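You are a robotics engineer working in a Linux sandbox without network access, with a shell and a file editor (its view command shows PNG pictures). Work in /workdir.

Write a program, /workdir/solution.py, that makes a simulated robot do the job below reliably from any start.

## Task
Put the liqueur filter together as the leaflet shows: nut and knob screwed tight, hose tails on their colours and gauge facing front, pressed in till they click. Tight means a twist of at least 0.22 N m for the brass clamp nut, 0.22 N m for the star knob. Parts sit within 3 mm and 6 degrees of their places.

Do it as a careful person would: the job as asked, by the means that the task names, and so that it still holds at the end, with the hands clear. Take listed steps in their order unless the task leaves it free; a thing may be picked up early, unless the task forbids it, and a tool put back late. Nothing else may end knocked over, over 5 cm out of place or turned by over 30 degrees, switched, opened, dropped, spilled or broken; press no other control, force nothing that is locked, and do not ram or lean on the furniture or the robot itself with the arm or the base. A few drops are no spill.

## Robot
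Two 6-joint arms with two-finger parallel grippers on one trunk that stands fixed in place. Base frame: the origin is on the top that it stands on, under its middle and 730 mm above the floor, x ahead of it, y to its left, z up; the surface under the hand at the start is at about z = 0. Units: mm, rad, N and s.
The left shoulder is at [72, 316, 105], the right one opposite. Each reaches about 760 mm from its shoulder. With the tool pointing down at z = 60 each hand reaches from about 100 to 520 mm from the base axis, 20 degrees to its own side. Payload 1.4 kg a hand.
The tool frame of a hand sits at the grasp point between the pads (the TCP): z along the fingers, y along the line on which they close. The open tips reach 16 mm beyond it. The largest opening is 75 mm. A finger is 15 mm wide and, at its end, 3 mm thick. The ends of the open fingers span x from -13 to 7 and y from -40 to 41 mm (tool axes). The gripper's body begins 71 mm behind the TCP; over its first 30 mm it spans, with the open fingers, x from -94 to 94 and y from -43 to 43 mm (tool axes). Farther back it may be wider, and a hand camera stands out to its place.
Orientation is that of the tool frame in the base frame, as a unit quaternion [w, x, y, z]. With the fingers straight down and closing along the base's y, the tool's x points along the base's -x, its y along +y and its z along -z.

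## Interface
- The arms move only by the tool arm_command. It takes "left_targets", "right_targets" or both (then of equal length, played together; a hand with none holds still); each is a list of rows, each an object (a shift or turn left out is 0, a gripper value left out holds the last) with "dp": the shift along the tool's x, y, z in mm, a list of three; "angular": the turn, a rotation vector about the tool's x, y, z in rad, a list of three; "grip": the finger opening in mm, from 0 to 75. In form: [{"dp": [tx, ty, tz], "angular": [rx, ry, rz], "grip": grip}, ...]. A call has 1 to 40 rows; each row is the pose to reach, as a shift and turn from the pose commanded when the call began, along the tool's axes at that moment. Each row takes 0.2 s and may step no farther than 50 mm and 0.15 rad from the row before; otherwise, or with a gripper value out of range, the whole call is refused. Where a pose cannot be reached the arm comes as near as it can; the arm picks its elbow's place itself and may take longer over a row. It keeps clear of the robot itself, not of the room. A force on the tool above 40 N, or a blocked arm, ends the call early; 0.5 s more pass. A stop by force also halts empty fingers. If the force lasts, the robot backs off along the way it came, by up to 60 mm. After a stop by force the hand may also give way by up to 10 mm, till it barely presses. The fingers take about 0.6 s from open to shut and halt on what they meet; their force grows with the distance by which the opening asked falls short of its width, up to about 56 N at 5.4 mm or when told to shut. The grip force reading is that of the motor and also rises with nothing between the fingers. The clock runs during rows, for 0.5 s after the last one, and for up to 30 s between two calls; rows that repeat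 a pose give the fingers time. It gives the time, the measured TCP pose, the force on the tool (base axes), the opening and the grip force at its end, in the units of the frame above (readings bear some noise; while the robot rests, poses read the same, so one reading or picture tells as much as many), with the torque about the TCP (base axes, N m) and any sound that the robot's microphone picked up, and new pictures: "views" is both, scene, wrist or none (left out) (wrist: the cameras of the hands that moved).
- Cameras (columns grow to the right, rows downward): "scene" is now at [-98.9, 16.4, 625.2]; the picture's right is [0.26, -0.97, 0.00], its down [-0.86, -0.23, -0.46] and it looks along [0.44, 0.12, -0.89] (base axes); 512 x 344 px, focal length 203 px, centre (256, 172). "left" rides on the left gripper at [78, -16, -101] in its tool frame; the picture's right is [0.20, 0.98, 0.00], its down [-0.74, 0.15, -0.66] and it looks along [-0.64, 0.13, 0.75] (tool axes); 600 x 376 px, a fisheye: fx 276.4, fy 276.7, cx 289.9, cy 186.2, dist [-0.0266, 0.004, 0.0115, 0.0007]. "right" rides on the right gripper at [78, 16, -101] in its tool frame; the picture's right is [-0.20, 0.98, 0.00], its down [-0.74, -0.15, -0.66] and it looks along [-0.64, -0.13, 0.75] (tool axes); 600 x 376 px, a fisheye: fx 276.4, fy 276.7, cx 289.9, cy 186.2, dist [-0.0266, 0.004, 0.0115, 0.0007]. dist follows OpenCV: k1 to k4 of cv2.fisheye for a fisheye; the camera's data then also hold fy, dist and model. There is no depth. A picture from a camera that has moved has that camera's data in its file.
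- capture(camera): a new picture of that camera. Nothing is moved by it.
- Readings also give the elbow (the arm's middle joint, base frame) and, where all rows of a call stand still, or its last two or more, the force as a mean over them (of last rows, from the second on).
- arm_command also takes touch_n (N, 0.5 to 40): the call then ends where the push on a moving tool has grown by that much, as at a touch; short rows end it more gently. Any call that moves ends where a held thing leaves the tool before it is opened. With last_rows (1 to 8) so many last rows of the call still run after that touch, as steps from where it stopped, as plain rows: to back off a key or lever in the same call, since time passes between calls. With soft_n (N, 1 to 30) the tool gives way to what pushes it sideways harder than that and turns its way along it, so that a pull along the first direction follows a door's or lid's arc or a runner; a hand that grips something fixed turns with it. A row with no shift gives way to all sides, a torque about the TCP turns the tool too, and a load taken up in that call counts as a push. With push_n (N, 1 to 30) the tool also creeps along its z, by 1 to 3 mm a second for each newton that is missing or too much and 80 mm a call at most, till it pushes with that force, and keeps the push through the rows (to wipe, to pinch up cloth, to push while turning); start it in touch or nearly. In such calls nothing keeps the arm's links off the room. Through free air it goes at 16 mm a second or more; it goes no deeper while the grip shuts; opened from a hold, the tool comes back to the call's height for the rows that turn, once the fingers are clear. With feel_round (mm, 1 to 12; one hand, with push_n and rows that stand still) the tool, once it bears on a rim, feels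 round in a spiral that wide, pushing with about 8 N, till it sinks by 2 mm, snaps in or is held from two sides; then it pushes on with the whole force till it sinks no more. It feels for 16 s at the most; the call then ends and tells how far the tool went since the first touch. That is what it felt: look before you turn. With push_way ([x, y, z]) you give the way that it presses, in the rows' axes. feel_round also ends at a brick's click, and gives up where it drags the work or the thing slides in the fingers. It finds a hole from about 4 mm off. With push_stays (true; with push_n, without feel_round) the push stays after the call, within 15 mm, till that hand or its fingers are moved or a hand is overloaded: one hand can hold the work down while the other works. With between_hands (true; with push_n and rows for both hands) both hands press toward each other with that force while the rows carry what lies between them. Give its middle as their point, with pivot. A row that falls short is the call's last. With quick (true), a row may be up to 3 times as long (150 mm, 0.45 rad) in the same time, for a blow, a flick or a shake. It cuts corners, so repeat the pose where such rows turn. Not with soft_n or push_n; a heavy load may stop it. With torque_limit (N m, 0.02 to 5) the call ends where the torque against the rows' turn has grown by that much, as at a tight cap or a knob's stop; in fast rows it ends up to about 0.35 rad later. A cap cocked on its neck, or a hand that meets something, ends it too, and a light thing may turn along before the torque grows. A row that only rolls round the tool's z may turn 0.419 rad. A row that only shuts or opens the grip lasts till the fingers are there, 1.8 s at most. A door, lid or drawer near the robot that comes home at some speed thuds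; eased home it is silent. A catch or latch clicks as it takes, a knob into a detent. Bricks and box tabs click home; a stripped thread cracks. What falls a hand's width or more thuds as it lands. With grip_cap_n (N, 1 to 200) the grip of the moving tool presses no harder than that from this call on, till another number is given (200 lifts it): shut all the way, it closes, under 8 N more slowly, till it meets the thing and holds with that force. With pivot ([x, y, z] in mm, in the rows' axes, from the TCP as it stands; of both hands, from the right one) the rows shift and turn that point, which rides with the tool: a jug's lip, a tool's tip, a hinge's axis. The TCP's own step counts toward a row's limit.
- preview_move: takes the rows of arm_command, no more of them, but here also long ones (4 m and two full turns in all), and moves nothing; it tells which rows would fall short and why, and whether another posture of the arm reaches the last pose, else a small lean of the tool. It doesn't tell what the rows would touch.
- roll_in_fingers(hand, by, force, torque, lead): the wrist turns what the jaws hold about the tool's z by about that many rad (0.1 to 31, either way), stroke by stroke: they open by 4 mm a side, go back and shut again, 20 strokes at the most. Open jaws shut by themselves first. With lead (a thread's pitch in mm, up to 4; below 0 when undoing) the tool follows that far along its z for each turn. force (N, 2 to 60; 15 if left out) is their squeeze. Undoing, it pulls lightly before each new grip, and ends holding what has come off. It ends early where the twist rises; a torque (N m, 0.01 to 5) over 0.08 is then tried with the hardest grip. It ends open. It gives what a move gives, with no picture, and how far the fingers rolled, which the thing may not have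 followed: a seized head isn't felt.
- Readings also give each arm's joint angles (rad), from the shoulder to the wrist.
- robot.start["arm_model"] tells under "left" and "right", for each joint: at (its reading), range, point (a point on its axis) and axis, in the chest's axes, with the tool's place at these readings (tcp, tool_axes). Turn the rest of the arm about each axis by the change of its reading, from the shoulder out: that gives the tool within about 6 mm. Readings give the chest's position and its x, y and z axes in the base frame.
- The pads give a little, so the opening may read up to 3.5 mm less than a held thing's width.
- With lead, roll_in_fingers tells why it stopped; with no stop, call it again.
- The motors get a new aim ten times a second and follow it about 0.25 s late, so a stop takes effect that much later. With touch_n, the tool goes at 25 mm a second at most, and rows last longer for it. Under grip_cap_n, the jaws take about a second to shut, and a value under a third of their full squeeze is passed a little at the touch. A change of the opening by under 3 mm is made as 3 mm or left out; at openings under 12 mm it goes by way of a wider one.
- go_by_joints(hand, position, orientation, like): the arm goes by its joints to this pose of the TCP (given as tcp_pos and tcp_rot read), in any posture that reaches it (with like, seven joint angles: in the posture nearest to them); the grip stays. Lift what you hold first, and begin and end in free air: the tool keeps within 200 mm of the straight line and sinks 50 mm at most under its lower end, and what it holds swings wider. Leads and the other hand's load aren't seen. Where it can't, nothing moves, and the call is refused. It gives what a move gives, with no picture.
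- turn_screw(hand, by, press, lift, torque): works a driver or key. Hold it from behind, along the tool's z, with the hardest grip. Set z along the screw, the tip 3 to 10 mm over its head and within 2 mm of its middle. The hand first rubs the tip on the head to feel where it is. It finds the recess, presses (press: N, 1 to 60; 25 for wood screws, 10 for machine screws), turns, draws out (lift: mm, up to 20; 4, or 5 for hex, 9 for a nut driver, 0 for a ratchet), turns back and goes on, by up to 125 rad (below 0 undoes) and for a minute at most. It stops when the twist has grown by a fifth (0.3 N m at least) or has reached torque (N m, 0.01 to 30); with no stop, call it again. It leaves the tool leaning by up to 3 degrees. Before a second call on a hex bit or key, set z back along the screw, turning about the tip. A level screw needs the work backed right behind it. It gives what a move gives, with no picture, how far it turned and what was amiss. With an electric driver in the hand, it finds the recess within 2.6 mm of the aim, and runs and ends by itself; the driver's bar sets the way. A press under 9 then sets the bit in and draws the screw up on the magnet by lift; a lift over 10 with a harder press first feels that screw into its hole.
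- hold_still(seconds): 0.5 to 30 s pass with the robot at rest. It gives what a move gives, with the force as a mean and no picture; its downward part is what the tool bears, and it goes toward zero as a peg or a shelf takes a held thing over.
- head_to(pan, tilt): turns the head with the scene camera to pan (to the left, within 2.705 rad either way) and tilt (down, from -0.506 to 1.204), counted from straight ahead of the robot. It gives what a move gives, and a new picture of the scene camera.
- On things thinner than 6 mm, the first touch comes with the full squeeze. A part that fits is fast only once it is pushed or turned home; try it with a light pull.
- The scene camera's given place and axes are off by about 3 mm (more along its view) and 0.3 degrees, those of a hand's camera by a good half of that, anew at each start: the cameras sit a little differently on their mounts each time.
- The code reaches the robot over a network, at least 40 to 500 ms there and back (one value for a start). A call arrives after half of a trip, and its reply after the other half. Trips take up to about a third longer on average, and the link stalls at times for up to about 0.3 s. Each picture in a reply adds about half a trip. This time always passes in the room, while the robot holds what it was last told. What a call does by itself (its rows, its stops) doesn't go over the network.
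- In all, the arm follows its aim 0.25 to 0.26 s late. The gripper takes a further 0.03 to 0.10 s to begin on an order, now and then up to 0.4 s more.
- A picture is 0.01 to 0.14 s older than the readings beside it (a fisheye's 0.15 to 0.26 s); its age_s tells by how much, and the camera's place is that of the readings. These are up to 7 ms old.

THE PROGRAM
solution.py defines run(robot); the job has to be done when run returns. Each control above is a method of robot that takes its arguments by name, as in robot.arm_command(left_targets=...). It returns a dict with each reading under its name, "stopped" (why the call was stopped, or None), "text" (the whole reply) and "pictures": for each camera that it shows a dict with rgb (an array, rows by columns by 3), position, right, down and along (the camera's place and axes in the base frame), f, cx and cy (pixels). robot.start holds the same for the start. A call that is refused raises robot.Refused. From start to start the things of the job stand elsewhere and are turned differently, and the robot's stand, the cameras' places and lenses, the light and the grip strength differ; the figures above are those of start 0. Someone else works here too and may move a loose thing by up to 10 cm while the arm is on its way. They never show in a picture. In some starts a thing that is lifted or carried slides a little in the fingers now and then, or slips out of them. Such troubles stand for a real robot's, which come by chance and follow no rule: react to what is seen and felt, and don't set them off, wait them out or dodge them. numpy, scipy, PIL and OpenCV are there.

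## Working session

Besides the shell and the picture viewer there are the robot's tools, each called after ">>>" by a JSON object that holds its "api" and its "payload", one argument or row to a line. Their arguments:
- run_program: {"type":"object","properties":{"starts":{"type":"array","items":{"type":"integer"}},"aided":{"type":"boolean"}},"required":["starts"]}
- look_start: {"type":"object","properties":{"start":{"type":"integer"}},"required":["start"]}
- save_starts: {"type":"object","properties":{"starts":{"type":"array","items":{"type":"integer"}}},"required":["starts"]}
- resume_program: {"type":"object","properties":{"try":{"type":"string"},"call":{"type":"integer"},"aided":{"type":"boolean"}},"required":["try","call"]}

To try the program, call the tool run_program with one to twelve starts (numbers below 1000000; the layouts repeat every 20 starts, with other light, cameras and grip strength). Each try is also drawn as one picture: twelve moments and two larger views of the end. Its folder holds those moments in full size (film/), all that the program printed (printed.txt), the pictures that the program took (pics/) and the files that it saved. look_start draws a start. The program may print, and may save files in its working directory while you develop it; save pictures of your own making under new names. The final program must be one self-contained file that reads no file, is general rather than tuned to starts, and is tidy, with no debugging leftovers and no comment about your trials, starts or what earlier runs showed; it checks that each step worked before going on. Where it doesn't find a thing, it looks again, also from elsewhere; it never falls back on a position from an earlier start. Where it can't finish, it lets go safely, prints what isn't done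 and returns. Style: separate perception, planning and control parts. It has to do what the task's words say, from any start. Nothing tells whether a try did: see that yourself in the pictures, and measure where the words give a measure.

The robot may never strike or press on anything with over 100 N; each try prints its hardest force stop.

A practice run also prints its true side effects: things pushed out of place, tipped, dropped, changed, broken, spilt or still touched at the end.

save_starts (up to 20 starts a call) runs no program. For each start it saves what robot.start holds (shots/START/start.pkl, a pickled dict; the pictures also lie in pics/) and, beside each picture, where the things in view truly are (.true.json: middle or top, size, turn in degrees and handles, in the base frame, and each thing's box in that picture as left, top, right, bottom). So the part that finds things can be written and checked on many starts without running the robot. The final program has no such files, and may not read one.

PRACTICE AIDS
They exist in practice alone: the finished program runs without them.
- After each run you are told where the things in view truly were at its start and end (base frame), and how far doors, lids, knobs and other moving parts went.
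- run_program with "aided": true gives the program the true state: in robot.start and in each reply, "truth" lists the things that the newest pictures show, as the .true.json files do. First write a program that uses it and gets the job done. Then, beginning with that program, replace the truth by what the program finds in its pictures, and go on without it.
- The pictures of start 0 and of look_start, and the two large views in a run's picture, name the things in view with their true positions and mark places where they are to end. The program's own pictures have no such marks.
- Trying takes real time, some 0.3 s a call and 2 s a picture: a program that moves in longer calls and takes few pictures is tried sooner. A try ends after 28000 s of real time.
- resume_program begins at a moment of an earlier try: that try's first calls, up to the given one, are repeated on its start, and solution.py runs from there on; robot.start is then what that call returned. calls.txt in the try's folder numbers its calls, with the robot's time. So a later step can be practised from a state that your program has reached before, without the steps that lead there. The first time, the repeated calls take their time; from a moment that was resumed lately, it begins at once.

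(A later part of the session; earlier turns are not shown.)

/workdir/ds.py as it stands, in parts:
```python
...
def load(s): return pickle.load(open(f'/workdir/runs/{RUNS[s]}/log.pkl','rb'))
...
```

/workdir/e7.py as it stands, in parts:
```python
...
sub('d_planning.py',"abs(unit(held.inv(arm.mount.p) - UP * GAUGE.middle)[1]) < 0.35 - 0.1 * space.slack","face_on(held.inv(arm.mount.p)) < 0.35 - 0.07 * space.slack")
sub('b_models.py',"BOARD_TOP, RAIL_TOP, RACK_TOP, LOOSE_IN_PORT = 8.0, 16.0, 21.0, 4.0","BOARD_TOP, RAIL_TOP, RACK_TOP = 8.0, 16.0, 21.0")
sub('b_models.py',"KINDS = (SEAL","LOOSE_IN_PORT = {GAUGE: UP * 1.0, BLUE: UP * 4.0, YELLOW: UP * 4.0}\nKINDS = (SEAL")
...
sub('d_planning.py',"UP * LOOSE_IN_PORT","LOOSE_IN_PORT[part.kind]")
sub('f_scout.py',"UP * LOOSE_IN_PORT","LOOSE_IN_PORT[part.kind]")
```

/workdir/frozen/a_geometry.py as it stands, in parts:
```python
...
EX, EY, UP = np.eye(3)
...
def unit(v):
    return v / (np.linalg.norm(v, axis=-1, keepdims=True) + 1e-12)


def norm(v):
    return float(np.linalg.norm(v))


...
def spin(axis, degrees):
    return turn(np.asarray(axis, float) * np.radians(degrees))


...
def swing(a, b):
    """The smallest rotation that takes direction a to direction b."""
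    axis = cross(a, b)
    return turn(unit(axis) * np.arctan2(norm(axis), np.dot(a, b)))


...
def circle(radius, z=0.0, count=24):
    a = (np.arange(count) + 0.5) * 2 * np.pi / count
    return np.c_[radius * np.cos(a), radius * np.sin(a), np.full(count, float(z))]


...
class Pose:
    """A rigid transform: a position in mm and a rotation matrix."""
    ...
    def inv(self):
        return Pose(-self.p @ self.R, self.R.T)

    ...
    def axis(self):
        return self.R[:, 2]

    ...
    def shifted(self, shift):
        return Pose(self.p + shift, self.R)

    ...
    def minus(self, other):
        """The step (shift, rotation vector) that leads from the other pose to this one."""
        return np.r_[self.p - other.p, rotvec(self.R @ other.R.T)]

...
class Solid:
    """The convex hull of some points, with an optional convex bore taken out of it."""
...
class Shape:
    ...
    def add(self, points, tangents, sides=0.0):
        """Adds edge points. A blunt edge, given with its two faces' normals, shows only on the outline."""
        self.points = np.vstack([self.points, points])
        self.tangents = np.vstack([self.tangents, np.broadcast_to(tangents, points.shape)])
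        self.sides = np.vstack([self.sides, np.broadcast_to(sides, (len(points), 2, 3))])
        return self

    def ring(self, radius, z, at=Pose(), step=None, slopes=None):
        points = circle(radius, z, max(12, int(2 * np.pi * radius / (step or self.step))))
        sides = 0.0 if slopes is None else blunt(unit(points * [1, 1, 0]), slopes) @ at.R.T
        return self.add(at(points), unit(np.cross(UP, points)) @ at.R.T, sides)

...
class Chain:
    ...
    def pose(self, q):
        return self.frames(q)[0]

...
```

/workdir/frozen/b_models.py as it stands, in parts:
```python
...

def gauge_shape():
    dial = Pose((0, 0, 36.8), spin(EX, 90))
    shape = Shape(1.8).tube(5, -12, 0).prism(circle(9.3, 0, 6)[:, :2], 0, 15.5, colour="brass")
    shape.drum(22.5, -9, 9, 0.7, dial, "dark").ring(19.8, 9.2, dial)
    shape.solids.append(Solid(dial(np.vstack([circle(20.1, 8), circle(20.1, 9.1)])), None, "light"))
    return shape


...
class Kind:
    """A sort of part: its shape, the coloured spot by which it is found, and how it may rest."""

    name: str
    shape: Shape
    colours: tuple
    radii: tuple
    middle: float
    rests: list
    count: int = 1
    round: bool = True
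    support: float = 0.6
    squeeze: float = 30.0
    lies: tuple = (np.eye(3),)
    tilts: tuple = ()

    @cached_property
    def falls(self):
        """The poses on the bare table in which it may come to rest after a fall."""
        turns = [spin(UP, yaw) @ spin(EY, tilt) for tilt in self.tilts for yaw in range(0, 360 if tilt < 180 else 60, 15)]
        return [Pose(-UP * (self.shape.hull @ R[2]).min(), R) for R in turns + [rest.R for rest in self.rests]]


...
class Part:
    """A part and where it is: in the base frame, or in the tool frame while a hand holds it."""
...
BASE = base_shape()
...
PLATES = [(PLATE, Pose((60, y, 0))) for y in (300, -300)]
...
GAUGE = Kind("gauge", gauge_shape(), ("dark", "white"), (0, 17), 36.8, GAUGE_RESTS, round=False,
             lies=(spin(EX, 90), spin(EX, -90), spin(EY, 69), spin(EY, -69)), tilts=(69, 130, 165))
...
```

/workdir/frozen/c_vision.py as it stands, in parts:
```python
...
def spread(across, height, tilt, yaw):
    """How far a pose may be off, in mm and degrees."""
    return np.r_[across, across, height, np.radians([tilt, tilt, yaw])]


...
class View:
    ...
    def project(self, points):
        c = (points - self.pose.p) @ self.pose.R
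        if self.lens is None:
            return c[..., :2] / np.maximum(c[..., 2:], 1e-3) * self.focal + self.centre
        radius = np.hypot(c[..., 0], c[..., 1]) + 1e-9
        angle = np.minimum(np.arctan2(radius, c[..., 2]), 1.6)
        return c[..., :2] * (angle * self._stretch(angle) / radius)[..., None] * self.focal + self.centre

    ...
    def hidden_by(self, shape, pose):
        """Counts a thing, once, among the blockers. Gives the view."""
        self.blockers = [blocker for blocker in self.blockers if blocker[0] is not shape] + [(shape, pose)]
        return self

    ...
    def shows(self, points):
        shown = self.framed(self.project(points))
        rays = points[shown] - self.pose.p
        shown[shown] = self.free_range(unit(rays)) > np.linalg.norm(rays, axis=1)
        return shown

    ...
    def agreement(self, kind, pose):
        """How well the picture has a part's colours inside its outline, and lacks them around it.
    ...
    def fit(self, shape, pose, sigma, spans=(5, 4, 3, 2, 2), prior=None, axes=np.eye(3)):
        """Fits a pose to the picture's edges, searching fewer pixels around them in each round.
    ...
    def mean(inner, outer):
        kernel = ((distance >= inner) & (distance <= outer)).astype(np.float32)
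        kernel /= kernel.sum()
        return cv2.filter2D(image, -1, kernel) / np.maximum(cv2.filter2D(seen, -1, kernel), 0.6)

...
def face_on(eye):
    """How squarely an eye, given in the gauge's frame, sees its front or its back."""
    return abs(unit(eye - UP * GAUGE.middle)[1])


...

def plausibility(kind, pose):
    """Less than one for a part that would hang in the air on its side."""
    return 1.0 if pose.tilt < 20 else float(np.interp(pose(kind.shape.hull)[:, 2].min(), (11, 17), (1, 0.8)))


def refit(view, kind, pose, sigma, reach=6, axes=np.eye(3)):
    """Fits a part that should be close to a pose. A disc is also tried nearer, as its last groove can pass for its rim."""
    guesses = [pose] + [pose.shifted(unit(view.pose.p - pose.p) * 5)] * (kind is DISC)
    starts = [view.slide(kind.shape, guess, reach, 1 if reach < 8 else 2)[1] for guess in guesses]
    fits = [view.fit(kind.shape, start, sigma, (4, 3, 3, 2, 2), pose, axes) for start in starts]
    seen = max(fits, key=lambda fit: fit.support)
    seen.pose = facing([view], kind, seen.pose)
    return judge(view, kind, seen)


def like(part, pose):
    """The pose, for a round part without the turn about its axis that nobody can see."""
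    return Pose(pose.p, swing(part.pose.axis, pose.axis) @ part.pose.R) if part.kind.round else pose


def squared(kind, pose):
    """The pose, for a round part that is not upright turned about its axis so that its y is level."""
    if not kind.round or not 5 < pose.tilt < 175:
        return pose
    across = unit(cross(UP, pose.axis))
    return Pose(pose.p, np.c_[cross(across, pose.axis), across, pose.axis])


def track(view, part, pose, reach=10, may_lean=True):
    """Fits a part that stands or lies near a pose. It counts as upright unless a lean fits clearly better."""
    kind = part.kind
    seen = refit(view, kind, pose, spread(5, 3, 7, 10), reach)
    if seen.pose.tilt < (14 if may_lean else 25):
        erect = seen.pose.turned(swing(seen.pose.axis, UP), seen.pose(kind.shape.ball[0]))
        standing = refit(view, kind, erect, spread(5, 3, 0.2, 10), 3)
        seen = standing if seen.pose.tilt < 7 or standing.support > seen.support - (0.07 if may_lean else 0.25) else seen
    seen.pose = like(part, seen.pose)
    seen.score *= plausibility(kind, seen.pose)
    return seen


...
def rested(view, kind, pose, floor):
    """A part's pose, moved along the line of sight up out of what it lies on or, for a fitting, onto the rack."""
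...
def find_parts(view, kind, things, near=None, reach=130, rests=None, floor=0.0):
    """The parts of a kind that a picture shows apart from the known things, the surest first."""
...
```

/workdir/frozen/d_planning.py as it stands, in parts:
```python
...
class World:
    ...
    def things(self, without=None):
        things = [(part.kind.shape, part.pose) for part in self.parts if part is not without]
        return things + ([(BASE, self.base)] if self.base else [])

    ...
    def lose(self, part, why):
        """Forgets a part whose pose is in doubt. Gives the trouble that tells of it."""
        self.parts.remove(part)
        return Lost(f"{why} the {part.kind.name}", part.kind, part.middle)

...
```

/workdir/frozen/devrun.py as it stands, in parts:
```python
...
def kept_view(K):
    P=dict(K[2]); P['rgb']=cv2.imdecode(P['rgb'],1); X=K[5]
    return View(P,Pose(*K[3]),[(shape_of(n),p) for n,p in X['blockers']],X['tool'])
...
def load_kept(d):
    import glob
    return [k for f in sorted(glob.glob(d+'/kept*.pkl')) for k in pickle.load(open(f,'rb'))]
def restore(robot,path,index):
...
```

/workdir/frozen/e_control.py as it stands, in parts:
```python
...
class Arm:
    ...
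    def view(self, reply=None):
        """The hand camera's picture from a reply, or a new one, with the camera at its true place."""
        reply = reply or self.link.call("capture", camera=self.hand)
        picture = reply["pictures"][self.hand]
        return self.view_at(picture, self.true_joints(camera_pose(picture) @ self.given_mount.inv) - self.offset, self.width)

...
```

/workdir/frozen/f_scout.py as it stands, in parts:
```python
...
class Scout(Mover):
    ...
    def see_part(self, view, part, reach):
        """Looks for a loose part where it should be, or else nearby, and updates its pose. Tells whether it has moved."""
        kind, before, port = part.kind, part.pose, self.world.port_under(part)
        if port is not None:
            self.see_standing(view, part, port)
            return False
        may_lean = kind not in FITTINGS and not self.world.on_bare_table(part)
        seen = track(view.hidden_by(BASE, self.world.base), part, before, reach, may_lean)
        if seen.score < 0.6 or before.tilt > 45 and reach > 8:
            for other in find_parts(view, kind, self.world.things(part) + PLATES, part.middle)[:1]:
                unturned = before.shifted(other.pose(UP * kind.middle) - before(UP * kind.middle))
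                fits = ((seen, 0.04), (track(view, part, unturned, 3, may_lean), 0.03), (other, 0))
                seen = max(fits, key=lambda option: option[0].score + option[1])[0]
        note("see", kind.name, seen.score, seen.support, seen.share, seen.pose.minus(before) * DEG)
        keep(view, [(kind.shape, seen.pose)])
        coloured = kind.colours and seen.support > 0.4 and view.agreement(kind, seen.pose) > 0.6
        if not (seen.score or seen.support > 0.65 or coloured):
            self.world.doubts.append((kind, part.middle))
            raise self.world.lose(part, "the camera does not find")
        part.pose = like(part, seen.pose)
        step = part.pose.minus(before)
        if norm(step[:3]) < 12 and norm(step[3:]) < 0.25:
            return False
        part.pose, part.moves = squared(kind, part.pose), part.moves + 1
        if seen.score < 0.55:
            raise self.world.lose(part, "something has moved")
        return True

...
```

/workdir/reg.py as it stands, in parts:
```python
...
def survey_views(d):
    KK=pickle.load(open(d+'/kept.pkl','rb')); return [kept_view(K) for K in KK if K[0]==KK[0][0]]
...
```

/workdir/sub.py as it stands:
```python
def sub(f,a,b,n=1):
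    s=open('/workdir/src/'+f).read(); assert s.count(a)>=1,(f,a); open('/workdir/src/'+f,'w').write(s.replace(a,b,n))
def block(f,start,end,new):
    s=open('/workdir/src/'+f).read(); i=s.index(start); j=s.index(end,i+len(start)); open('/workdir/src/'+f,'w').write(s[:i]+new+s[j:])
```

View /workdir/v/a.png

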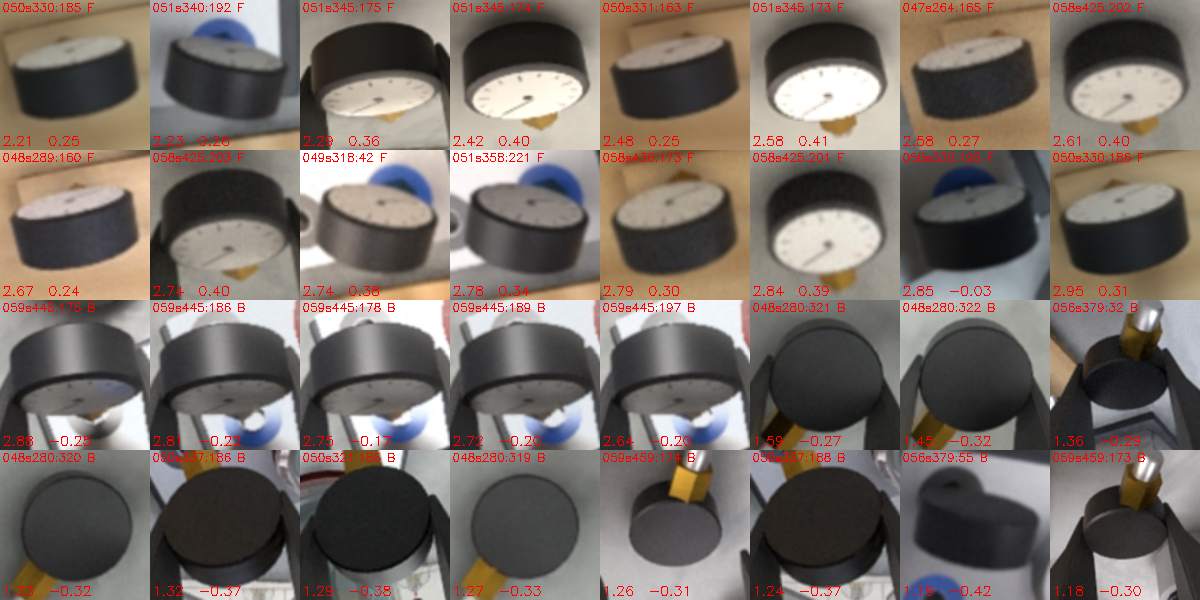

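```bash
cd /workdir && grep -n "face_on\|facing(" src/*.py && grep -n -i "stem" src/d_planning.py && sed -n '/^class Pose/,/^class Solid/p' src/a_geometry.py | head -80
```

```text
src/c_vision.py:346:def face_on(eye):
src/c_vision.py:351:def facing(views, kind, pose):
src/c_vision.py:354:    views = [view for view in views if kind is GAUGE and face_on(pose.inv(view.pose.p)) > 0.24]
src/c_vision.py:370:    seen.pose = facing([view], kind, seen.pose)
src/c_vision.py:552:            pose = squared(kind, facing(views, kind, rested(view, kind, best.pose, table.floor)))
src/d_planning.py:407:    if goal.faced and face_on(held.inv(arm.mount.p)) < 0.35 - 0.07 * space.slack:
```

```bash
cd /workdir && sed -n '/^class Grasp/,/^class Goal/p' src/d_planning.py
```

```text
class Grasp:
    """The tool's pose in a part's frame, and the part's pose in the tool frame once it is held.

    Grasps of one family differ only by a turn about the part's axis that leaves it looking the same.
    A blind grasp keeps the base out of the camera's sight, so it only serves to move a part on the table.
    """

    tool: Pose
    held: Pose
    width: float
    opening: float
    family: tuple
    cost: float
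    blind: bool


@lru_cache(maxsize=None)
def grasps(kind):
    """All the ways to take a part between the pads."""

    def make(point, azimuth, pitch, width, opening, cost, askew=0, roll=0):
        own = azimuth % (360 if kind is GAUGE else 60 if kind is KNOB else 15)
        R = hand_turn(own, pitch) @ spin(UP, roll)
        tool = Pose(point - R @ PAD_POINT, R).turned(spin(EY, askew), UP * kind.middle)
        blind = bool(roll) or abs(pitch) > 48 and kind not in FITTINGS
        return Grasp(Pose(R=spin(UP, azimuth - own)) @ tool, tool.inv, width, opening, (pitch, own, askew, roll, *point),
                     cost + blind + min(abs(pitch) / 60, 1) ** 2, blind)

    around, pitches = range(0, 360, 15), (-40, -30, -20, -10, 0, 10, 20, 28, 35, 42, 48)
    steep = (-105, -90, -75, -62, -56, -52, -48, *pitches, 55, 59, 62, 75, 90, 105)
    if kind is GAUGE:
        rim = [make(UP * 34, az, p, 44.7, 64, 0.7 * (-55 < p < -15) + 0.3 * bool(askew), askew) for az in (90, 270)
               for p in steep for askew in ((0, -45, -25, 25, 45) if abs(p) > 50 else (0, -15, -8, 8, 15))]
        face = [make(UP * 34, az, p, 18, 40, 1 + (-55 < p < -5)) for az in (0, 180) for p in (-160, -130, *steep, 130, 160)]
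        return rim + face
    if kind is SEAL:
        return [make(vec(0, 37.6 * side, z), az, p, 7.7, 26, cost)
                for z, cost in ((7.5, 0), (6, 1)) for az in around for side in (1, -1) for p in pitches]
    heights, width, opening = {DISC: ((8.5,), 57.6, 75), PAD: ((3, 4.4, 6), 58, 75), NUT: ((9,), 36.9, 58),
                               KNOB: ((14, 19), 39.5, 60), BOWL: ((95,), 27, 52)}.get(kind, ((11,), 24, 44))
    across = [make(UP * z, az, p, width, opening, 0.5 * i) for i, z in enumerate(heights) for az in around for p in steep]
    if kind is KNOB:
        return across + [make(UP * 16, az, 180 + p, width, opening, 0) for az in around for p in pitches]
    if kind in FITTINGS:
        barb = [make(UP * 28, az, p, 11.5, 28, 1.5) for az in (0, 180) for p in steep if abs(p) > 50]
        ends = [make(UP * 12.3, az, 90, 48.6, 68, (az / 45) ** 2, roll=roll) for az in range(-45, 46, 15) for roll in (90, -90)]
        return across + barb + ends
    return across


def centred(tool, pose, grasp):
    """The pose in the tool frame that a part takes once the closing pads have centred and squared it."""
    held = tool.inv @ pose @ grasp.tool @ grasp.held
    return Pose(held.p * [1, 0, 1] + grasp.held.p * EY, grasp.held.R)


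@dataclass(eq=False)
class Goal:
```

```bash
cd /workdir && python3 - <<'EOF'
from sub import *
block('c_vision.py','def facing(views, kind, pose):','def plausibility','''def end_on(view, kind, pose):
    """Whether a view has a gauge from over its top, so that only the side of its drum shows."""
    eye = pose.inv(view.pose.p)
    return kind is GAUGE and unit(eye - UP * GAUGE.middle)[2] > 0.8 and face_on(eye) < 0.24


def dial_evidence(view, pose):
    """Above zero if a view has the gauge's dial on the side where a pose has it, below zero if on the other side.

    A dial in the shade is as dark as the back may be, but it is always much brighter than its rim.
    """
    side = -np.sign(pose.inv(view.pose.p)[1])
    toward, away = (pose @ Pose(R=spin(UP, 90 - 90 * sign)) for sign in (side, -side))
    face, rim = (view.brightness((toward @ DIAL)(circle(radius, 9, 48))) for radius in (11, 21.3))
    contrast = (np.median(face) + 8) / (np.quantile(rim, 0.2) + 8) if min(len(face), len(rim)) > 8 else 1.8
    return side * (np.log(contrast / 1.8) + (view.agreement(GAUGE, toward) - view.agreement(GAUGE, away)) / 2)


def facing(views, kind, pose):
    """The pose or, for the gauge, its half turn: whichever has the dial where views of its front or back show it."""
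    lead = sum(dial_evidence(view, pose) for view in views if kind is GAUGE and face_on(pose.inv(view.pose.p)) > 0.24)
    return pose @ Pose(R=spin(UP, 180)) if lead < -0.2 else pose


''')
sub('c_vision.py','''    @cached_property
    def gradients(self):''','''    def brightness(self, points):
        """How bright the picture is at those of some points that are in sight."""
        columns, rows = self.project(points[self.shows(points)]).round().astype(int).T
        return self.rgb[rows, columns].mean(-1)

    @cached_property
    def gradients(self):''')
sub('c_vision.py','''    """Fits a part that should be close to a pose. A disc is also tried nearer, as its last groove can pass for its rim."""
''','''    """Fits a part that should be close to a pose.

    A disc is also tried nearer, as its last groove can pass for its rim. A gauge that is seen end on
    keeps its turn about the dial's axis.
    """
''')
sub('c_vision.py','''    seen.pose = facing([view], kind, seen.pose)
''','''    if end_on(view, kind, pose):
        R = swing(pose.R[:, 1], seen.pose.R[:, 1]) @ pose.R
        seen.pose = Pose(seen.pose(DIAL.p) - R @ DIAL.p, R)
    seen.pose = facing([view], kind, seen.pose)
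''')
sub('c_vision.py','''    """Fits a part that stands or lies near a pose. It counts as upright unless a lean fits clearly better."""
''','''    """Fits a part that stands or lies near a pose. It counts as upright unless a lean fits clearly better.

    How far away a lying gauge is cannot be told well from end on, so only a great change of that counts.
    """
''')
sub('c_vision.py','''    seen.pose = like(part, seen.pose)
    seen.score *= plausibility''','''    elif end_on(view, kind, pose):
        sight, distance = seen.pose(DIAL.p) - view.pose.p, norm(pose(DIAL.p) - view.pose.p)
        seen.pose = seen.pose.shifted((unit(sight) * distance - sight) * (abs(norm(sight) - distance) < 28))
    seen.pose = like(part, seen.pose)
    seen.score *= plausibility''')
sub('b_models.py','''def gauge_shape():
    dial = Pose((0, 0, 36.8), spin(EX, 90))
''','''DIAL = Pose((0, 0, 36.8), spin(EX, 90))


def gauge_shape():
''')
sub('b_models.py','0.7, dial, "dark").ring(19.8, 9.2, dial)','0.7, DIAL, "dark").ring(19.8, 9.2, DIAL)')
sub('b_models.py','Solid(dial(np.vstack','Solid(DIAL(np.vstack')
sub('f_scout.py','''            for other in find_parts(view, kind, self.world.things(part) + PLATES, part.middle)[:1]:
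''','''            others = find_parts(view, kind, self.world.things(part) + PLATES, part.middle)
            for other in [other for other in others if not end_on(view, kind, other.pose)][:1]:
''')
sub('f_scout.py','''        if seen.score < 0.55:
            raise self.world.lose(part, "something has moved")''','''        if seen.score < 0.55 or end_on(view, kind, before):
            raise self.world.lose(part, "something has moved")''')
EOF
cat > t99.py <<'EOF'
from reg import *
np.set_printoptions(precision=2,suppress=True)
R=pickle.load(open('/tmp/g97.pkl','rb')); E=[]
for run,i,k,p in R:
    v=kept_view(k); v.blockers=[b for b in v.blockers if b[0] is not GAUGE.shape]
    if face_on(p.inv(v.pose.p))<.24 or v.fit(GAUGE.shape,p,spread(.1,.1,.1,.1),(2,)).support<.45: continue
    E.append((round(dial_evidence(v,p),2),run,i))
print([(float(a),b,c) for a,b,c in sorted(E)[:14]])
R=pickle.load(open('/tmp/g96.pkl','rb')); seen=set()
for d,e,t,tt,m,votes in R:
    if e>10 or d in seen: continue
    seen.add(d); job=restore(None,d,1); V=[v.hidden_by(BASE,job.world.base) for v in survey_views(d)]
    p=max(votes,key=lambda v:v[3]*v[4]**.3)[6]
    print(d[5:],'fitted',np.array([dial_evidence(V[v[0]],v[6]) for v in votes if face_on(v[6].inv(V[v[0]].pose.p))>.24]),'all',np.array([x for x in [dial_evidence(v,p) for v in V if face_on(p.inv(v.pose.p))>.24] if x]))
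EOF
python3 t99.py
```

```text
[(-0.43, '059s445', 175), (-0.39, '059s445', 178), (-0.39, '059s445', 189), (-0.36, '059s445', 186), (-0.33, '059s445', 197), (0.17, '048s280', 321), (0.33, '048s280', 322), (0.37, '051s340', 192), (0.38, '050s330', 185), (0.38, '050s330', 195), (0.41, '048s280', 320), (0.42, '051s345', 175), (0.46, '056s379', 32), (0.47, '048s280', 319)]
050_start321 fitted [0.09 1.01 0.8 ] all [ 0.13 -0.14  0.8 ]
050_start322 fitted [0.15 0.62 0.5  0.72] all [0.48 0.61 0.8  0.72]
050_start330 fitted [0.59 0.65] all [-0.    0.37  0.33  0.65]
050_start331 fitted [0.75 0.77] all [-0.07  0.77]
050_start335 fitted [0.58 0.9 ] all [0.33 0.02 0.33]
050_start337 fitted [0.63 0.97 0.67] all [0.43 0.09 0.67]
051_start340 fitted [0.14 0.96 0.72] all [0.05 0.21 0.72]
051_start345 fitted [0.65 1.04 0.92] all [0.26 0.25 0.5  0.36 0.58 1.04 0.83]
051_start347 fitted [0.64 0.86 0.69 0.57] all [0.61 0.64 0.64 0.68 0.65 1.04 0.71 0.69]
051_start348 fitted [0.66 0.49 0.85] all [0.73 0.49 0.1 ]
051_start352 fitted [0.88 0.75] all [0.01 0.75]
051_start358 fitted [0.72 0.51 0.71] all [0.31 0.51 0.23 0.13]
058_start423 fitted [0.28 1.03 0.73] all [0.36 0.08 0.73]
058_start424 fitted [0.81 0.81] all [0.41 0.02 0.81]
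058_start436 fitted [0.11 0.18 0.42] all [-0.03  0.18 -0.13]
058_start439 fitted [0.81 0.77] all [0.64 0.68 0.77]
```

```bash
cd /workdir && python3 - <<'EOF'
from sub import *
block('c_vision.py','def facing(views, kind, pose):','def plausibility','''def facing(kind, pose, fits):
    """The pose or, for the gauge, its half turn: whichever has the dial where its fits in some views show it."""
    lead = sum(dial_evidence(view, fit.pose) * (fit.pose.R[:, 1] @ pose.R[:, 1]) for view, fit in fits
               if kind is GAUGE and fit.support > 0.4 and face_on(fit.pose.inv(view.pose.p)) > 0.24)
    return pose @ Pose(R=spin(UP, 180)) if lead < -0.15 else pose


''')
sub('c_vision.py','facing([view], kind, seen.pose)','facing(kind, seen.pose, [(view, seen)])')
sub('c_vision.py','''            pose = squared(kind, facing(views, kind, rested(view, kind, best.pose, table.floor)))
''','''            pose = rested(view, kind, best.pose, table.floor)
            pose = squared(kind, facing(kind, pose, [(view, fit) for fit, _, view in votes]))
''')
EOF
cat > t100.py <<'EOF'
from devrun import *
np.set_printoptions(precision=1,suppress=True)
K=load_kept('runs/059_start447'); p=K[176][5]['items'][0][1]
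for i in (177,178,179,180,181):
    v=kept_view(K[i]); s=track(v,Part(GAUGE,p),p,10,False); print(i,end_on(v,GAUGE,p),'%.2f %.2f'%(s.support,s.score),s.pose.minus(p)*DEG,unit(p.inv(v.pose.p)-DIAL.p)*10)
EOF
python3 t100.py; sed -n '/STEP 17/,$p' runs/059_start449/log.txt | grep -v " rate " | cut -c1-150 | head -36;  sed -n '/STEP 12/,/STEP 13/p' runs/059_start459/log.txt | grep -v " rate " | cut -c1-150 | head -28
```

```text
177 True 0.65 0.74 [-0.  -0.1 -0.6  1.3  1.1 -3.6] [-0.7  0.8  9.9]
178 True 0.85 0.80 [ 1.6  0.4  3.7 -0.   0.  -1.7] [0.5 0.9 9.9]
179 True 0.80 0.73 [ 0.5  2.2  3.1  0.9  0.7 -0.2] [1.4 1.2 9.8]
180 True 0.47 0.00 [-1.8  1.7 -1.3  3.2  2.7 -1.4] [ 0.1  1.  10. ]
181 True 0.77 0.78 [-0.2  0.7  1.   0.7  0.6 -2.1] [-1.5  1.1  9.8]
 1432 STEP 17 press in the yellow tail t=1431.8
 1432 plan yellow tail [ 236.6 -297.2   20. ] right 9.25 (59, 0, 0, 0, (0.0), (0.0), (28.0)) 28 direct
 1468 see yellow tail 0.74 0.55 1.00 [ 4.8 -4.3 -2.2  1.6  0.1  2.4] #184
 1473 see yellow tail 0.74 0.56 1.00 [0.3 1.5 3.5 1.4 0.1 0.1] #185
 1477 at [ 0.4  0.9  7.1 -0.6 -0.1  0.2]
 1479 width 9.60 27.90
 1480 STOPPED stopped in row 3 (right hand): the held thing left the tool; the commanded pose is now the measured one
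 1481 TROUBLE press in the yellow tail the yellow tail did not come up with the hand
 1490 located 0.83 [149.8  -2.4   0. ] -88.32
 1492 changes [([ 241.2, -274.8,   43.7])] #186 #187
 1497 found yellow tail [(([ 238.8, -308.9,   20. ]), 93)]
 1497 plan yellow tail [ 238.8 -308.9   20. ] right 15.11 (90, 0, 0, 0, (0.0), (0.0), (11.0)) 44 table
 1533 see yellow tail 0.68 0.69 1.00 [ 4.2 -1.8 -0.7  3.6 -0.1  3.1] #188
 1538 see yellow tail 0.56 0.56 1.00 [  -0.5   15.7    1.1    0.     8.6 -179. ] #189
 1538 TROUBLE press in the yellow tail the yellow tail has moved
 1546 located 0.84 [149.8  -2.4   0. ] -88.32
 1546 plan yellow tail [ 241.6 -319.    20.1] right 15.46 (90, 0, 0, 0, (0.0), (0.0), (11.0)) 44 table
 1580 see yellow tail 0.79 0.64 1.00 [  0.4 -13.6  -6.9   0.1  -8.3 178.5] #190
 1580 TROUBLE press in the yellow tail the yellow tail has moved
 1586 located 0.83 [149.8  -2.4   0. ] -88.32
 1586 plan yellow tail [ 242.3 -308.6   14.3] right 14.10 (62, 0, 0, 0, (0.0), (0.0), (11.0)) 44 stand
 1623 see yellow tail 0.78 0.63 1.00 [ 2.5 -4.   0.8 -2.4  0.1  0.6] #191
 1628 see yellow tail 0.81 0.66 1.00 [-1.2  1.8  2.   3.9 -0.   1. ] #192
 1632 at [ 3.2 -1.8  5.4 -1.4 -0.5  0.8]
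 1634 width 22.60 26.40
 1636 load 0.69 0.79 [-0.5  0.4 -1.  -0.2 -1.7  0.3] #193
 1645 load 0.78 0.77 [ 1.2 -0.1 -1.6 -0.2  0.   0.3] #194
 1645 base 0.82 0.36 226 [-1.1  0.8 -0.5  0.4  0.6 -0.1] #195
 1650 load 0.81 0.77 [-0.  -0.  -0.   0.   0.  -0.1] #196
 1650 base 0.59 0.41 251 [-1.  -0.4  0.9  0.6  0.6  0.5] #197
 1650 off [ 1.7  0.9 -1.  -0.4 -0.3 -0.7]
 1653 load 0.80 0.77 [ 0.3  0.2 -0.3 -0.2 -0.   0.3] #198
 1653 base 0.65 0.40 246 [ 1.8  0.3  0.7  0.5  0.7 -0.6] #199
 1653 off [-2.4 -2.2 -1.5 -0.1  0.2  0.8]
 1657 load 0.73 0.77 [ 0.2 -0.2 -0.2  0.3  0.  -0.5] #200
 1657 base 0.60 0.41 245 [-0.6 -0.2  0.7  0.6  0.6  0.3] #201
  962 STEP 12 put on the bowl t=961.7
  962 plan bowl [ 399.5 -269.9   58.8] right 1.90 (48, 0, 0, 0, (0.0), (0.0), (95.0)) 52 direct
  965 see bowl 0.75 0.55 0.84 [16.8  2.1 -4.6  0.4 -3.1 -0.4] #131
  965 TROUBLE put on the bowl the bowl has moved
  970 located 0.83 [254.9 122.   -0.1] 2.95
  970 plan bowl [ 413.4 -268.3   54.4] right 2.36 (48, 0, 0, 0, (0.0), (0.0), (95.0)) 52 direct
  976 see bowl 0.48 0.36 0.84 [ 2.9 -4.8  1.6 -7.  -4.5 -0.1] #132
  981 see bowl 0.00 0.32 0.83 [ 1.4 -2.6 -1.6 -0.1  0.2  0. ] #133
  981 TROUBLE put on the bowl the camera does not find the bowl
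  986 located 0.83 [254.9 122.   -0.1] 2.95
  989 changes [([ 412.3, -266.7,   56.6])] #134 #135
  993 found bowl [] #136 #137 #138
 1012 found bowl [(([ 407.2, -268.9,   58.8]), 9)]
 1020 found bowl [(([ 397.4, -270.3,   59.1]), 10)]
 1020 plan bowl [ 397.4 -270.3   59.1] right 1.95 (48, 0, 0, 0, (0.0), (0.0), (95.0)) 52 direct
 1027 see bowl 0.69 0.48 0.83 [16.3  4.  -7.1  1.7 -1.  -0.3] #139
 1027 TROUBLE put on the bowl the bowl has moved
 1032 located 0.83 [255.  122.   -0.1] 2.95
 1032 plan bowl [ 412.8 -267.7   51.9] right 1.65 (48, 0, 0, 0, (0.0), (0.0), (95.0)) 52 direct
 1037 see bowl 0.71 0.49 0.79 [-1.2  1.9  1.2  0.9  0.3 -0.1] #140
 1041 see bowl 0.73 0.52 0.83 [ 3.6 -1.5  1.5 -1.9 -3.5 -0.3] #141
 1046 at [ 0.7  0.4  0.  -0.   0.1  0.2]
 1047 width 27.40 30.90
 1049 load 0.43 0.69 [ 0.9 -0.5  0.8 -0.1  0.2  0.2] #142
 1055 load 0.49 0.69 [-0.5  0.7 -0.9  0.3 -0.8 -0.4] #143
 1055 base 0.00 0.00 0 [0. 0. 0. 0. 0. 0.] #144
 1068 load 0.48 0.69 [ 0.4 -0.1 -0.5 -0.1 -0.3  0.1] #145
 1068 base 0.61 0.16 139 [ 4.3  3.5  1.6  0.2  0.5 -0.9] #146
```

```bash
cd /workdir && python3 show.py 059s449:184,185,188,189,190,192+059s459:131,132,133,139,141,142 4 400
```

```text
(no output)
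```

View /workdir/v/a.png

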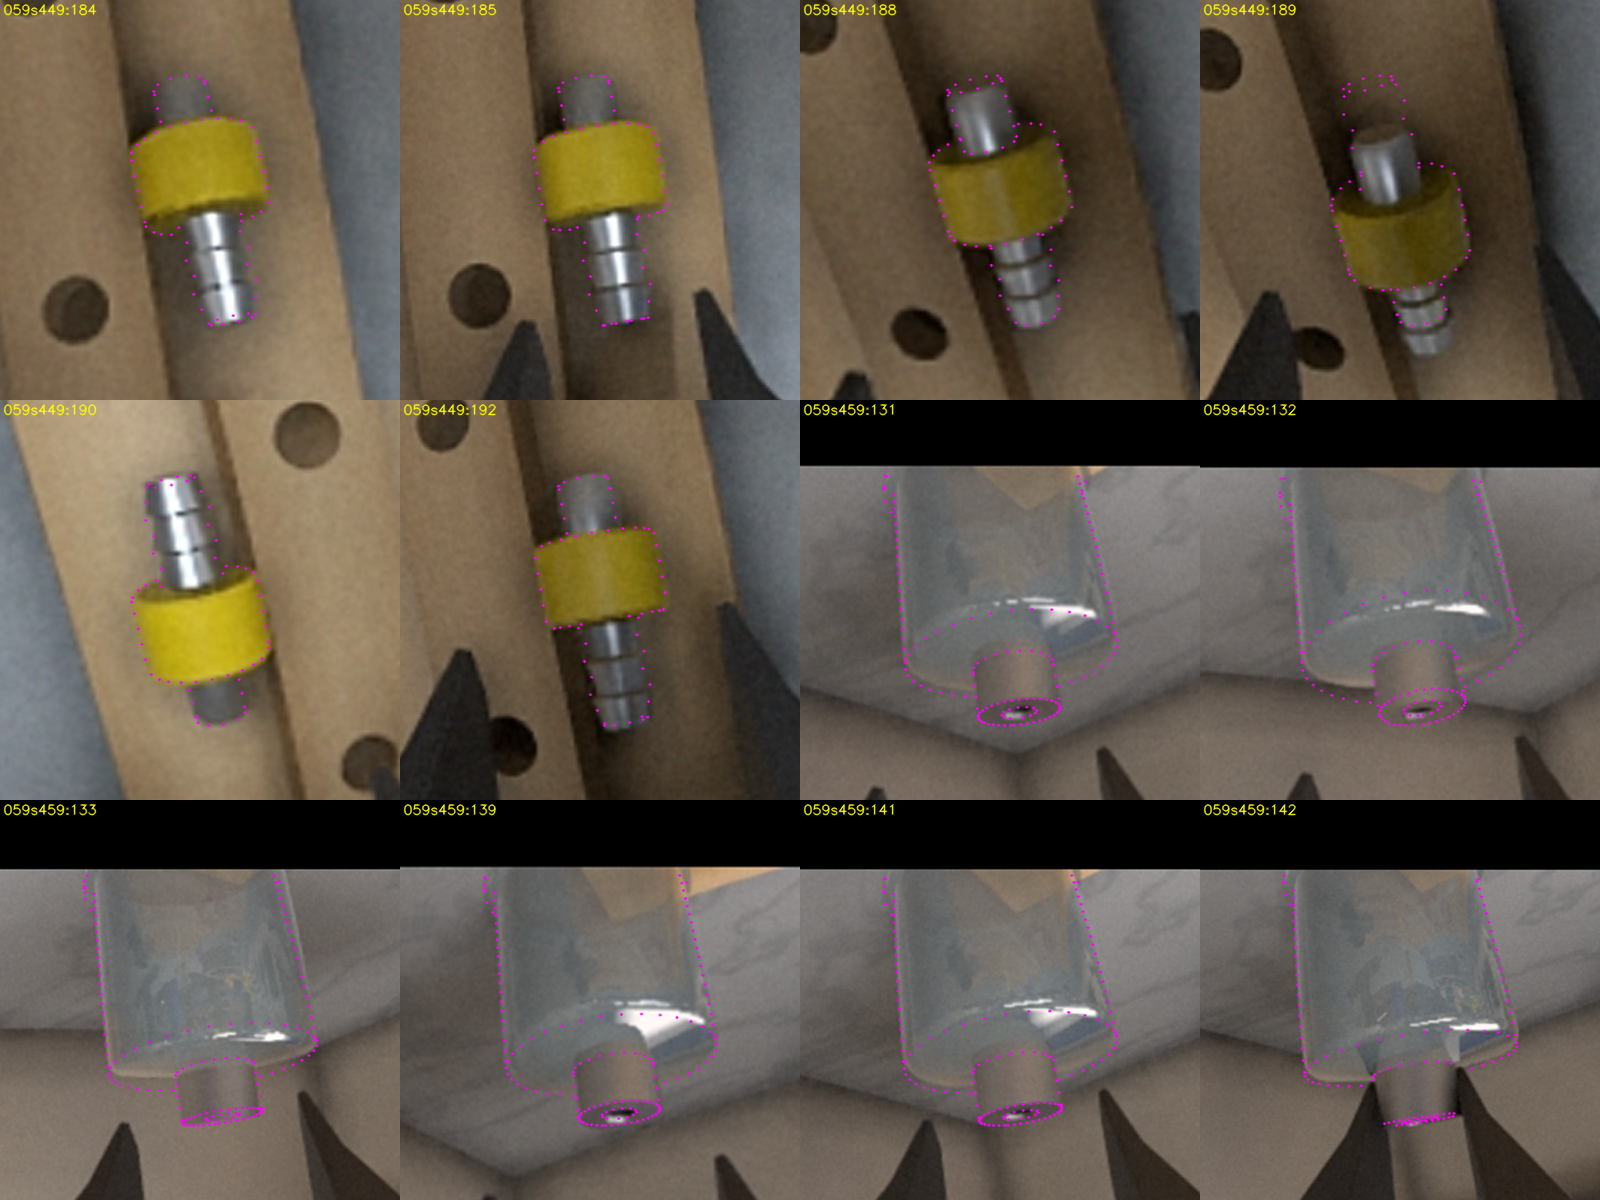

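```bash
cd /workdir && sed -n '/^class Goal/,/^def plan_strokes/p' src/d_planning.py | head -260
```

```text
class Goal:
    """Where a part is to go.

    The seats are the poses that will do, on the base or else on the table. The part comes straight
    down from the entry height, may be let go up to the drop height, and is turned by the twist or
    pressed with the force. A faced part is held so that the camera sees its front or its back. The
    fingers have to stay above the bed.
    """

    seats: list
    entry: float
    drop: float = 0.0
    twist: float = 0.0
    force: float = 0.0
    on_base: bool = True
    faced: bool = False
    bed: float = 0.0


@dataclass
class Placing:
    seat: Pose
    release: float
    cost: float


@dataclass
class Transfer:
    arm: object
    part: Part
    grasp: Grasp
    goal: Goal
    cost: float


def cheapest(options):
    return min((option for option in options if option), key=lambda option: option.cost, default=None)


def opened(width):
    """The opening at which a held part is let go."""
    return min(width + 12, 75)


def placing(space, held, width, goal):
    """The best way to bring a part, held at a pose in the tool frame, to its goal; or None."""
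    arm, opening, options = space.arm, opened(width), []
    if goal.faced and face_on(held.inv(arm.mount.p)) < 0.35 - 0.07 * space.slack:
        return None
    for seat in goal.seats:
        at = space.world.base @ seat if goal.on_base else seat
        tool = at @ held.inv
        tools = [tool.shifted(UP * goal.entry), tool.shifted(UP * goal.drop)]
        tools += [tools[1].turned(spin(UP, -goal.twist), at.p)] * bool(goal.twist)
        postures = [space.joints(pose) for pose in tools]
        if all(q is not None for q in postures):
            give = arm.give(postures[1], -UP * goal.force * (1 - 0.3 * space.slack))
            if not goal.force or arm.room(postures[1] + give) > 0 and space.self_gap(postures[1] + give, width) > 0:
                cost = max(posture_cost(arm, q) for q in postures) + (norm(give) / 0.21) ** 2
                options.append((cost, seat, tool, postures[0]))
    best = None
    for cost, seat, tool, above in sorted(options, key=lambda option: option[0]):
        if best and cost > best.cost:
            break
        release, least = None, space.gap(above, opening)
        for z in np.linspace(goal.drop, 0, int(goal.drop / 3) + 1):
            lowered = tool.shifted(UP * z)
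            q = space.joints(lowered)
            reached = q is not None and space.over_floor(lowered, opening, goal.bed) >= space.floor_margin
            gap = space.gap(q, opening) if reached else -99
            if gap < space.margin:
                break
            release, least = z, min(least, gap) if release is None else least
        if release is not None and least > space.margin:
            best = cheapest([best, Placing(seat, release, cost + release / 25 + 3 * shortfall(least, 10))])
            if goal.drop and least > 6:
                break
    return best


APPROACH = 62.0


class Planner:
    """Chooses the arm, the grasp and, if need be, a stop on the way for the next move of a part."""

    GOOD, STOP_COST = 5.0, 2.0

    def __init__(self, world, arms, shunned, slack=0.0):
        self.world, self.arms, self.shunned, self.slack = world, arms, shunned, slack
        self.spaces, self.placings, self.stands = {}, {}, {}

    def space(self, arm, without=None):
        if (arm, without) not in self.spaces:
            self.spaces[arm, without] = Space(self.world, arm, without, True, self.slack)
        return self.spaces[arm, without]

    def picks(self, arm, pose, choice):
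        """The grasps with which an arm reaches a part at a pose, with their costs and postures."""
        space = self.space(arm)
        for grasp in choice:
            tool = pose @ grasp.tool
            shifts = (0 * UP, -tool.axis * APPROACH, UP * 25)
            postures = list(takewhile(lambda q: q is not None, (space.joints(tool.shifted(shift)) for shift in shifts)))
            if len(postures) == 3 and space.over_floor(tool, grasp.opening) > space.floor_margin:
                slant = min(abs(tool.R[2, 1]), abs(tool.R[2, 1] - grasp.tool.R[2, 1] * (pose.tilt < 10)))
                cost = grasp.cost + max(posture_cost(arm, q) for q in postures) + 40 * slant ** 2
                cost += 2.5 * sum(other is arm and norm(tool.p - at.p) < 40 and norm(tool.minus(at)[3:]) < 0.4
                                  for other, at in self.shunned)
                yield cost + 0.02 * max(between(tool.axis, -UP) - 35, 0), grasp, postures

    def transfer(self, arm, part, goal, pose=None):
        """The cheapest way for an arm to take a part, where it is or at another pose, to a goal."""
        def key(grasp):
            return arm, goal, grasp.family

        choice = [grasp for grasp in grasps(part.kind)
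                  if self.placings.get(key(grasp), True) and not (grasp.blind and goal.on_base)]
        picks = sorted(self.picks(arm, pose or self.world.grounded(part), choice), key=lambda pick: pick[0])
        space, best = self.space(arm, part if pose else None), None
        for cost, grasp, (low, high, _) in picks:
            if best and cost >= best.cost:
                break
            if key(grasp) not in self.placings:
                self.placings[key(grasp)] = placing(self.space(arm, part), grasp.held, grasp.width, goal)
            way = self.placings[key(grasp)]
            if way and not (best and cost + way.cost >= best.cost):
                for opening in (grasp.opening, grasp.width + 9):
                    gap = min(space.gap(q, opening) for q in (low, (low + high) / 2, high))
                    if gap > space.margin:
                        total = cost + way.cost + 5 * shortfall(gap, 10) + (opening < grasp.opening)
                        best = cheapest([best, Transfer(arm, part, replace(grasp, opening=opening), goal, total)])
                    if gap > 4:
                        break
        return best

    def direct(self, part, goal, pose=None):
        return cheapest(self.transfer(arm, part, goal, pose) for arm in self.arms)

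    def by_way_of(self, part, stops, pose=None):
        """The cheapest move of a part to one of some stops, each a goal with the cost of going on from it."""
        for stop, onward in stops:
            move = self.direct(part, stop, pose)
            if move:
                return replace(move, cost=move.cost + self.STOP_COST + onward)

    @staticmethod
    def ranked(goal, moves):
        """Groups a goal's seats, the best first, by the cost of the moves that go on from them."""
        options = sorted(((move.cost, seat) for move, seat in zip(moves, goal.seats) if move), key=lambda option: option[0])
        counts = {sum(cost <= options[0][0] + more for cost, _ in options) for more in (0.7, 2, np.inf)} - {0}
        return [(replace(goal, seats=[seat for _, seat in options[:n]]), options[n - 1][0]) for n in sorted(counts)]

    def onward(self, part, goal, pose=None):
        """The cheapest move of a part to its goal or, for a fitting, into any free port for a better grasp."""
        best = self.direct(part, goal, pose)
        if part.kind in FITTINGS and not (best and best.cost < self.GOOD):
            if part not in self.stands:
                stand = stand_goal(self.world, part)
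                direct = lru_cache(lambda *seat: self.direct(part, goal, self.world.base @ Pose(seat[:3], spin(UP, seat[3]))))
                moves = [direct(*seat.p, seat.yaw * (not part.kind.round)) for seat in stand.seats]
                self.stands[part] = self.ranked(stand, moves)
            best = cheapest([best, self.by_way_of(part, self.stands[part], pose)])
        return best

    def relay(self, part, goal):
        """A move of a part to a place on the table from where it can go on.

        A part that has fallen over may need several such stops, which are worked out from the last one back.
        """
        onward, tilt = partial(self.onward, part, goal), part.pose.tilt
        for lies in [part.kind.lies, [SIDEWAYS], [SIDEWAYS @ SIDEWAYS]][:1 + (tilt > 45) + (tilt > 135)]:
            table = Goal(table_seats(self.world, self.arms, part, lies), 30, on_base=False)
            onward = partial(self.by_way_of, part, self.ranked(table, map(onward, table.seats)))
            move = onward()
            if move:
                return move

    def next_move(self, parts, goal):
        """The next move of one of some parts toward a goal, or None."""
        best = cheapest(self.onward(part, goal) for part in parts)
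        if not best or best.cost > 2.5 * self.GOOD:
            best = cheapest([best, self.relay(best.part if best else parts[0], goal)])
        return best


def table_seats(world, arms, part, lies, spots=5):
    """Poses in which a part, turned in one of some ways, can be laid on free places of the bare table."""
    things = world.things(part) + world.fixtures + world.boards
    tree = cKDTree(np.vstack([pose(shape.skin) for shape, pose in things] + [circle(100), circle(60)])[:, :2])
    places = np.mgrid[110:440:10, -360:500:10].reshape(2, -1).T.astype(float)
    room = tree.query(places)[0] - np.linalg.norm(part.kind.shape.hull - part.kind.shape.ball[0], axis=1).mean()
    reaches = np.sort([np.linalg.norm(places - arm.chain.foot[:2], axis=1) for arm in arms], axis=0)
    costs = ((reaches[0] - 310) / 100) ** 2 + (np.maximum(reaches[-1] - 420, 0) / 200) ** 2 - np.minimum(room, 70) / 25
    chosen = []
    for i in np.argsort(costs):
        if len(chosen) < spots and room[i] > 22 and world.within(places[i], 80):
            chosen += [places[i]] * all(norm(places[i] - other) > 70 for other in chosen)
    seats = []
    for place, yaw, lie in product(chosen, range(0, 360, 20), lies):
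        R = spin(UP, yaw) @ lie
        middle = R @ part.kind.shape.ball[0]
        seats.append(Pose((*place - middle[:2], -(part.kind.shape.hull @ R[2]).min()), R))
    return seats


LEDGES = {DISC: SLEEVE_TOP, PAD: SLEEVE_TOP, BOWL: ROD_TOP - 85}
YAWS = range(0, 360, 15)


def rod_goal(height, drop, twist=0.0):
    """The goal of a part that goes down over the rod."""
    return Goal(upright(height, YAWS), ROD_TOP + 9 - height, drop, twist)


def stack_goal(kind, height):
    """The goal of a disc or a pad: on the sleeve, with room for the fingertips over the stack."""
    return replace(rod_goal(max(height + (3.7 if kind is PAD else 1), SLEEVE_TOP - 5), 0), bed=height)


def port_goal(kind):
    """The goal of a fitting. Only the gauge has a front."""
    seats = [Pose(PORTS[kind.name], spin(UP, yaw)) for yaw in YAWS]
    return Goal(seats if kind.round else seats[:1], 24, force=28, faced=not kind.round)


def stand_goal(world, part):
    """The goal of a fitting that is only to be stood loosely in any free port."""
    others = [other.pose.p for other in world.parts if other is not part]
    ports = [port for port in PORTS.values() if all(norm(other - world.base(port)) > 25 for other in others)]
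    return Goal([Pose(port, spin(UP, yaw)) for port in ports for yaw in YAWS], 24, 6)


@dataclass
class Strokes:
    """How a hand turns something about the upright through a point: the sweep of its azimuth in degrees."""

    arm: object
    point: np.ndarray
    depth: float
    pitch: float
    sweep: float = 0.0
    cost: float = 0.0

    def tool(self, angle, lift=0.0, lean=0.0):
        R = hand_turn(heading(self.point - self.arm.chain.foot) + angle, self.pitch + lean)
        return Pose(self.point + UP * lift - R[:, 2] * self.depth, R)

    @property
    def angle(self):
        return wrap(heading(self.arm.pose.R[:, 1]) - 90 - heading(self.point - self.arm.chain.foot))

    def arc(self, end, sink=0.0):
        """Joint waypoints from where the tool is to an angle."""
        stops = np.linspace((self.angle, 0), (end, -sink), int(abs(end - self.angle) / 5) + 2)[1:]
        path = [self.arm.joints(self.tool(angle, lift), -0.04) for angle, lift in stops]
        if any(q is None for q in path):
            raise Trouble("a turn of the hand is out of reach")
        return path
```

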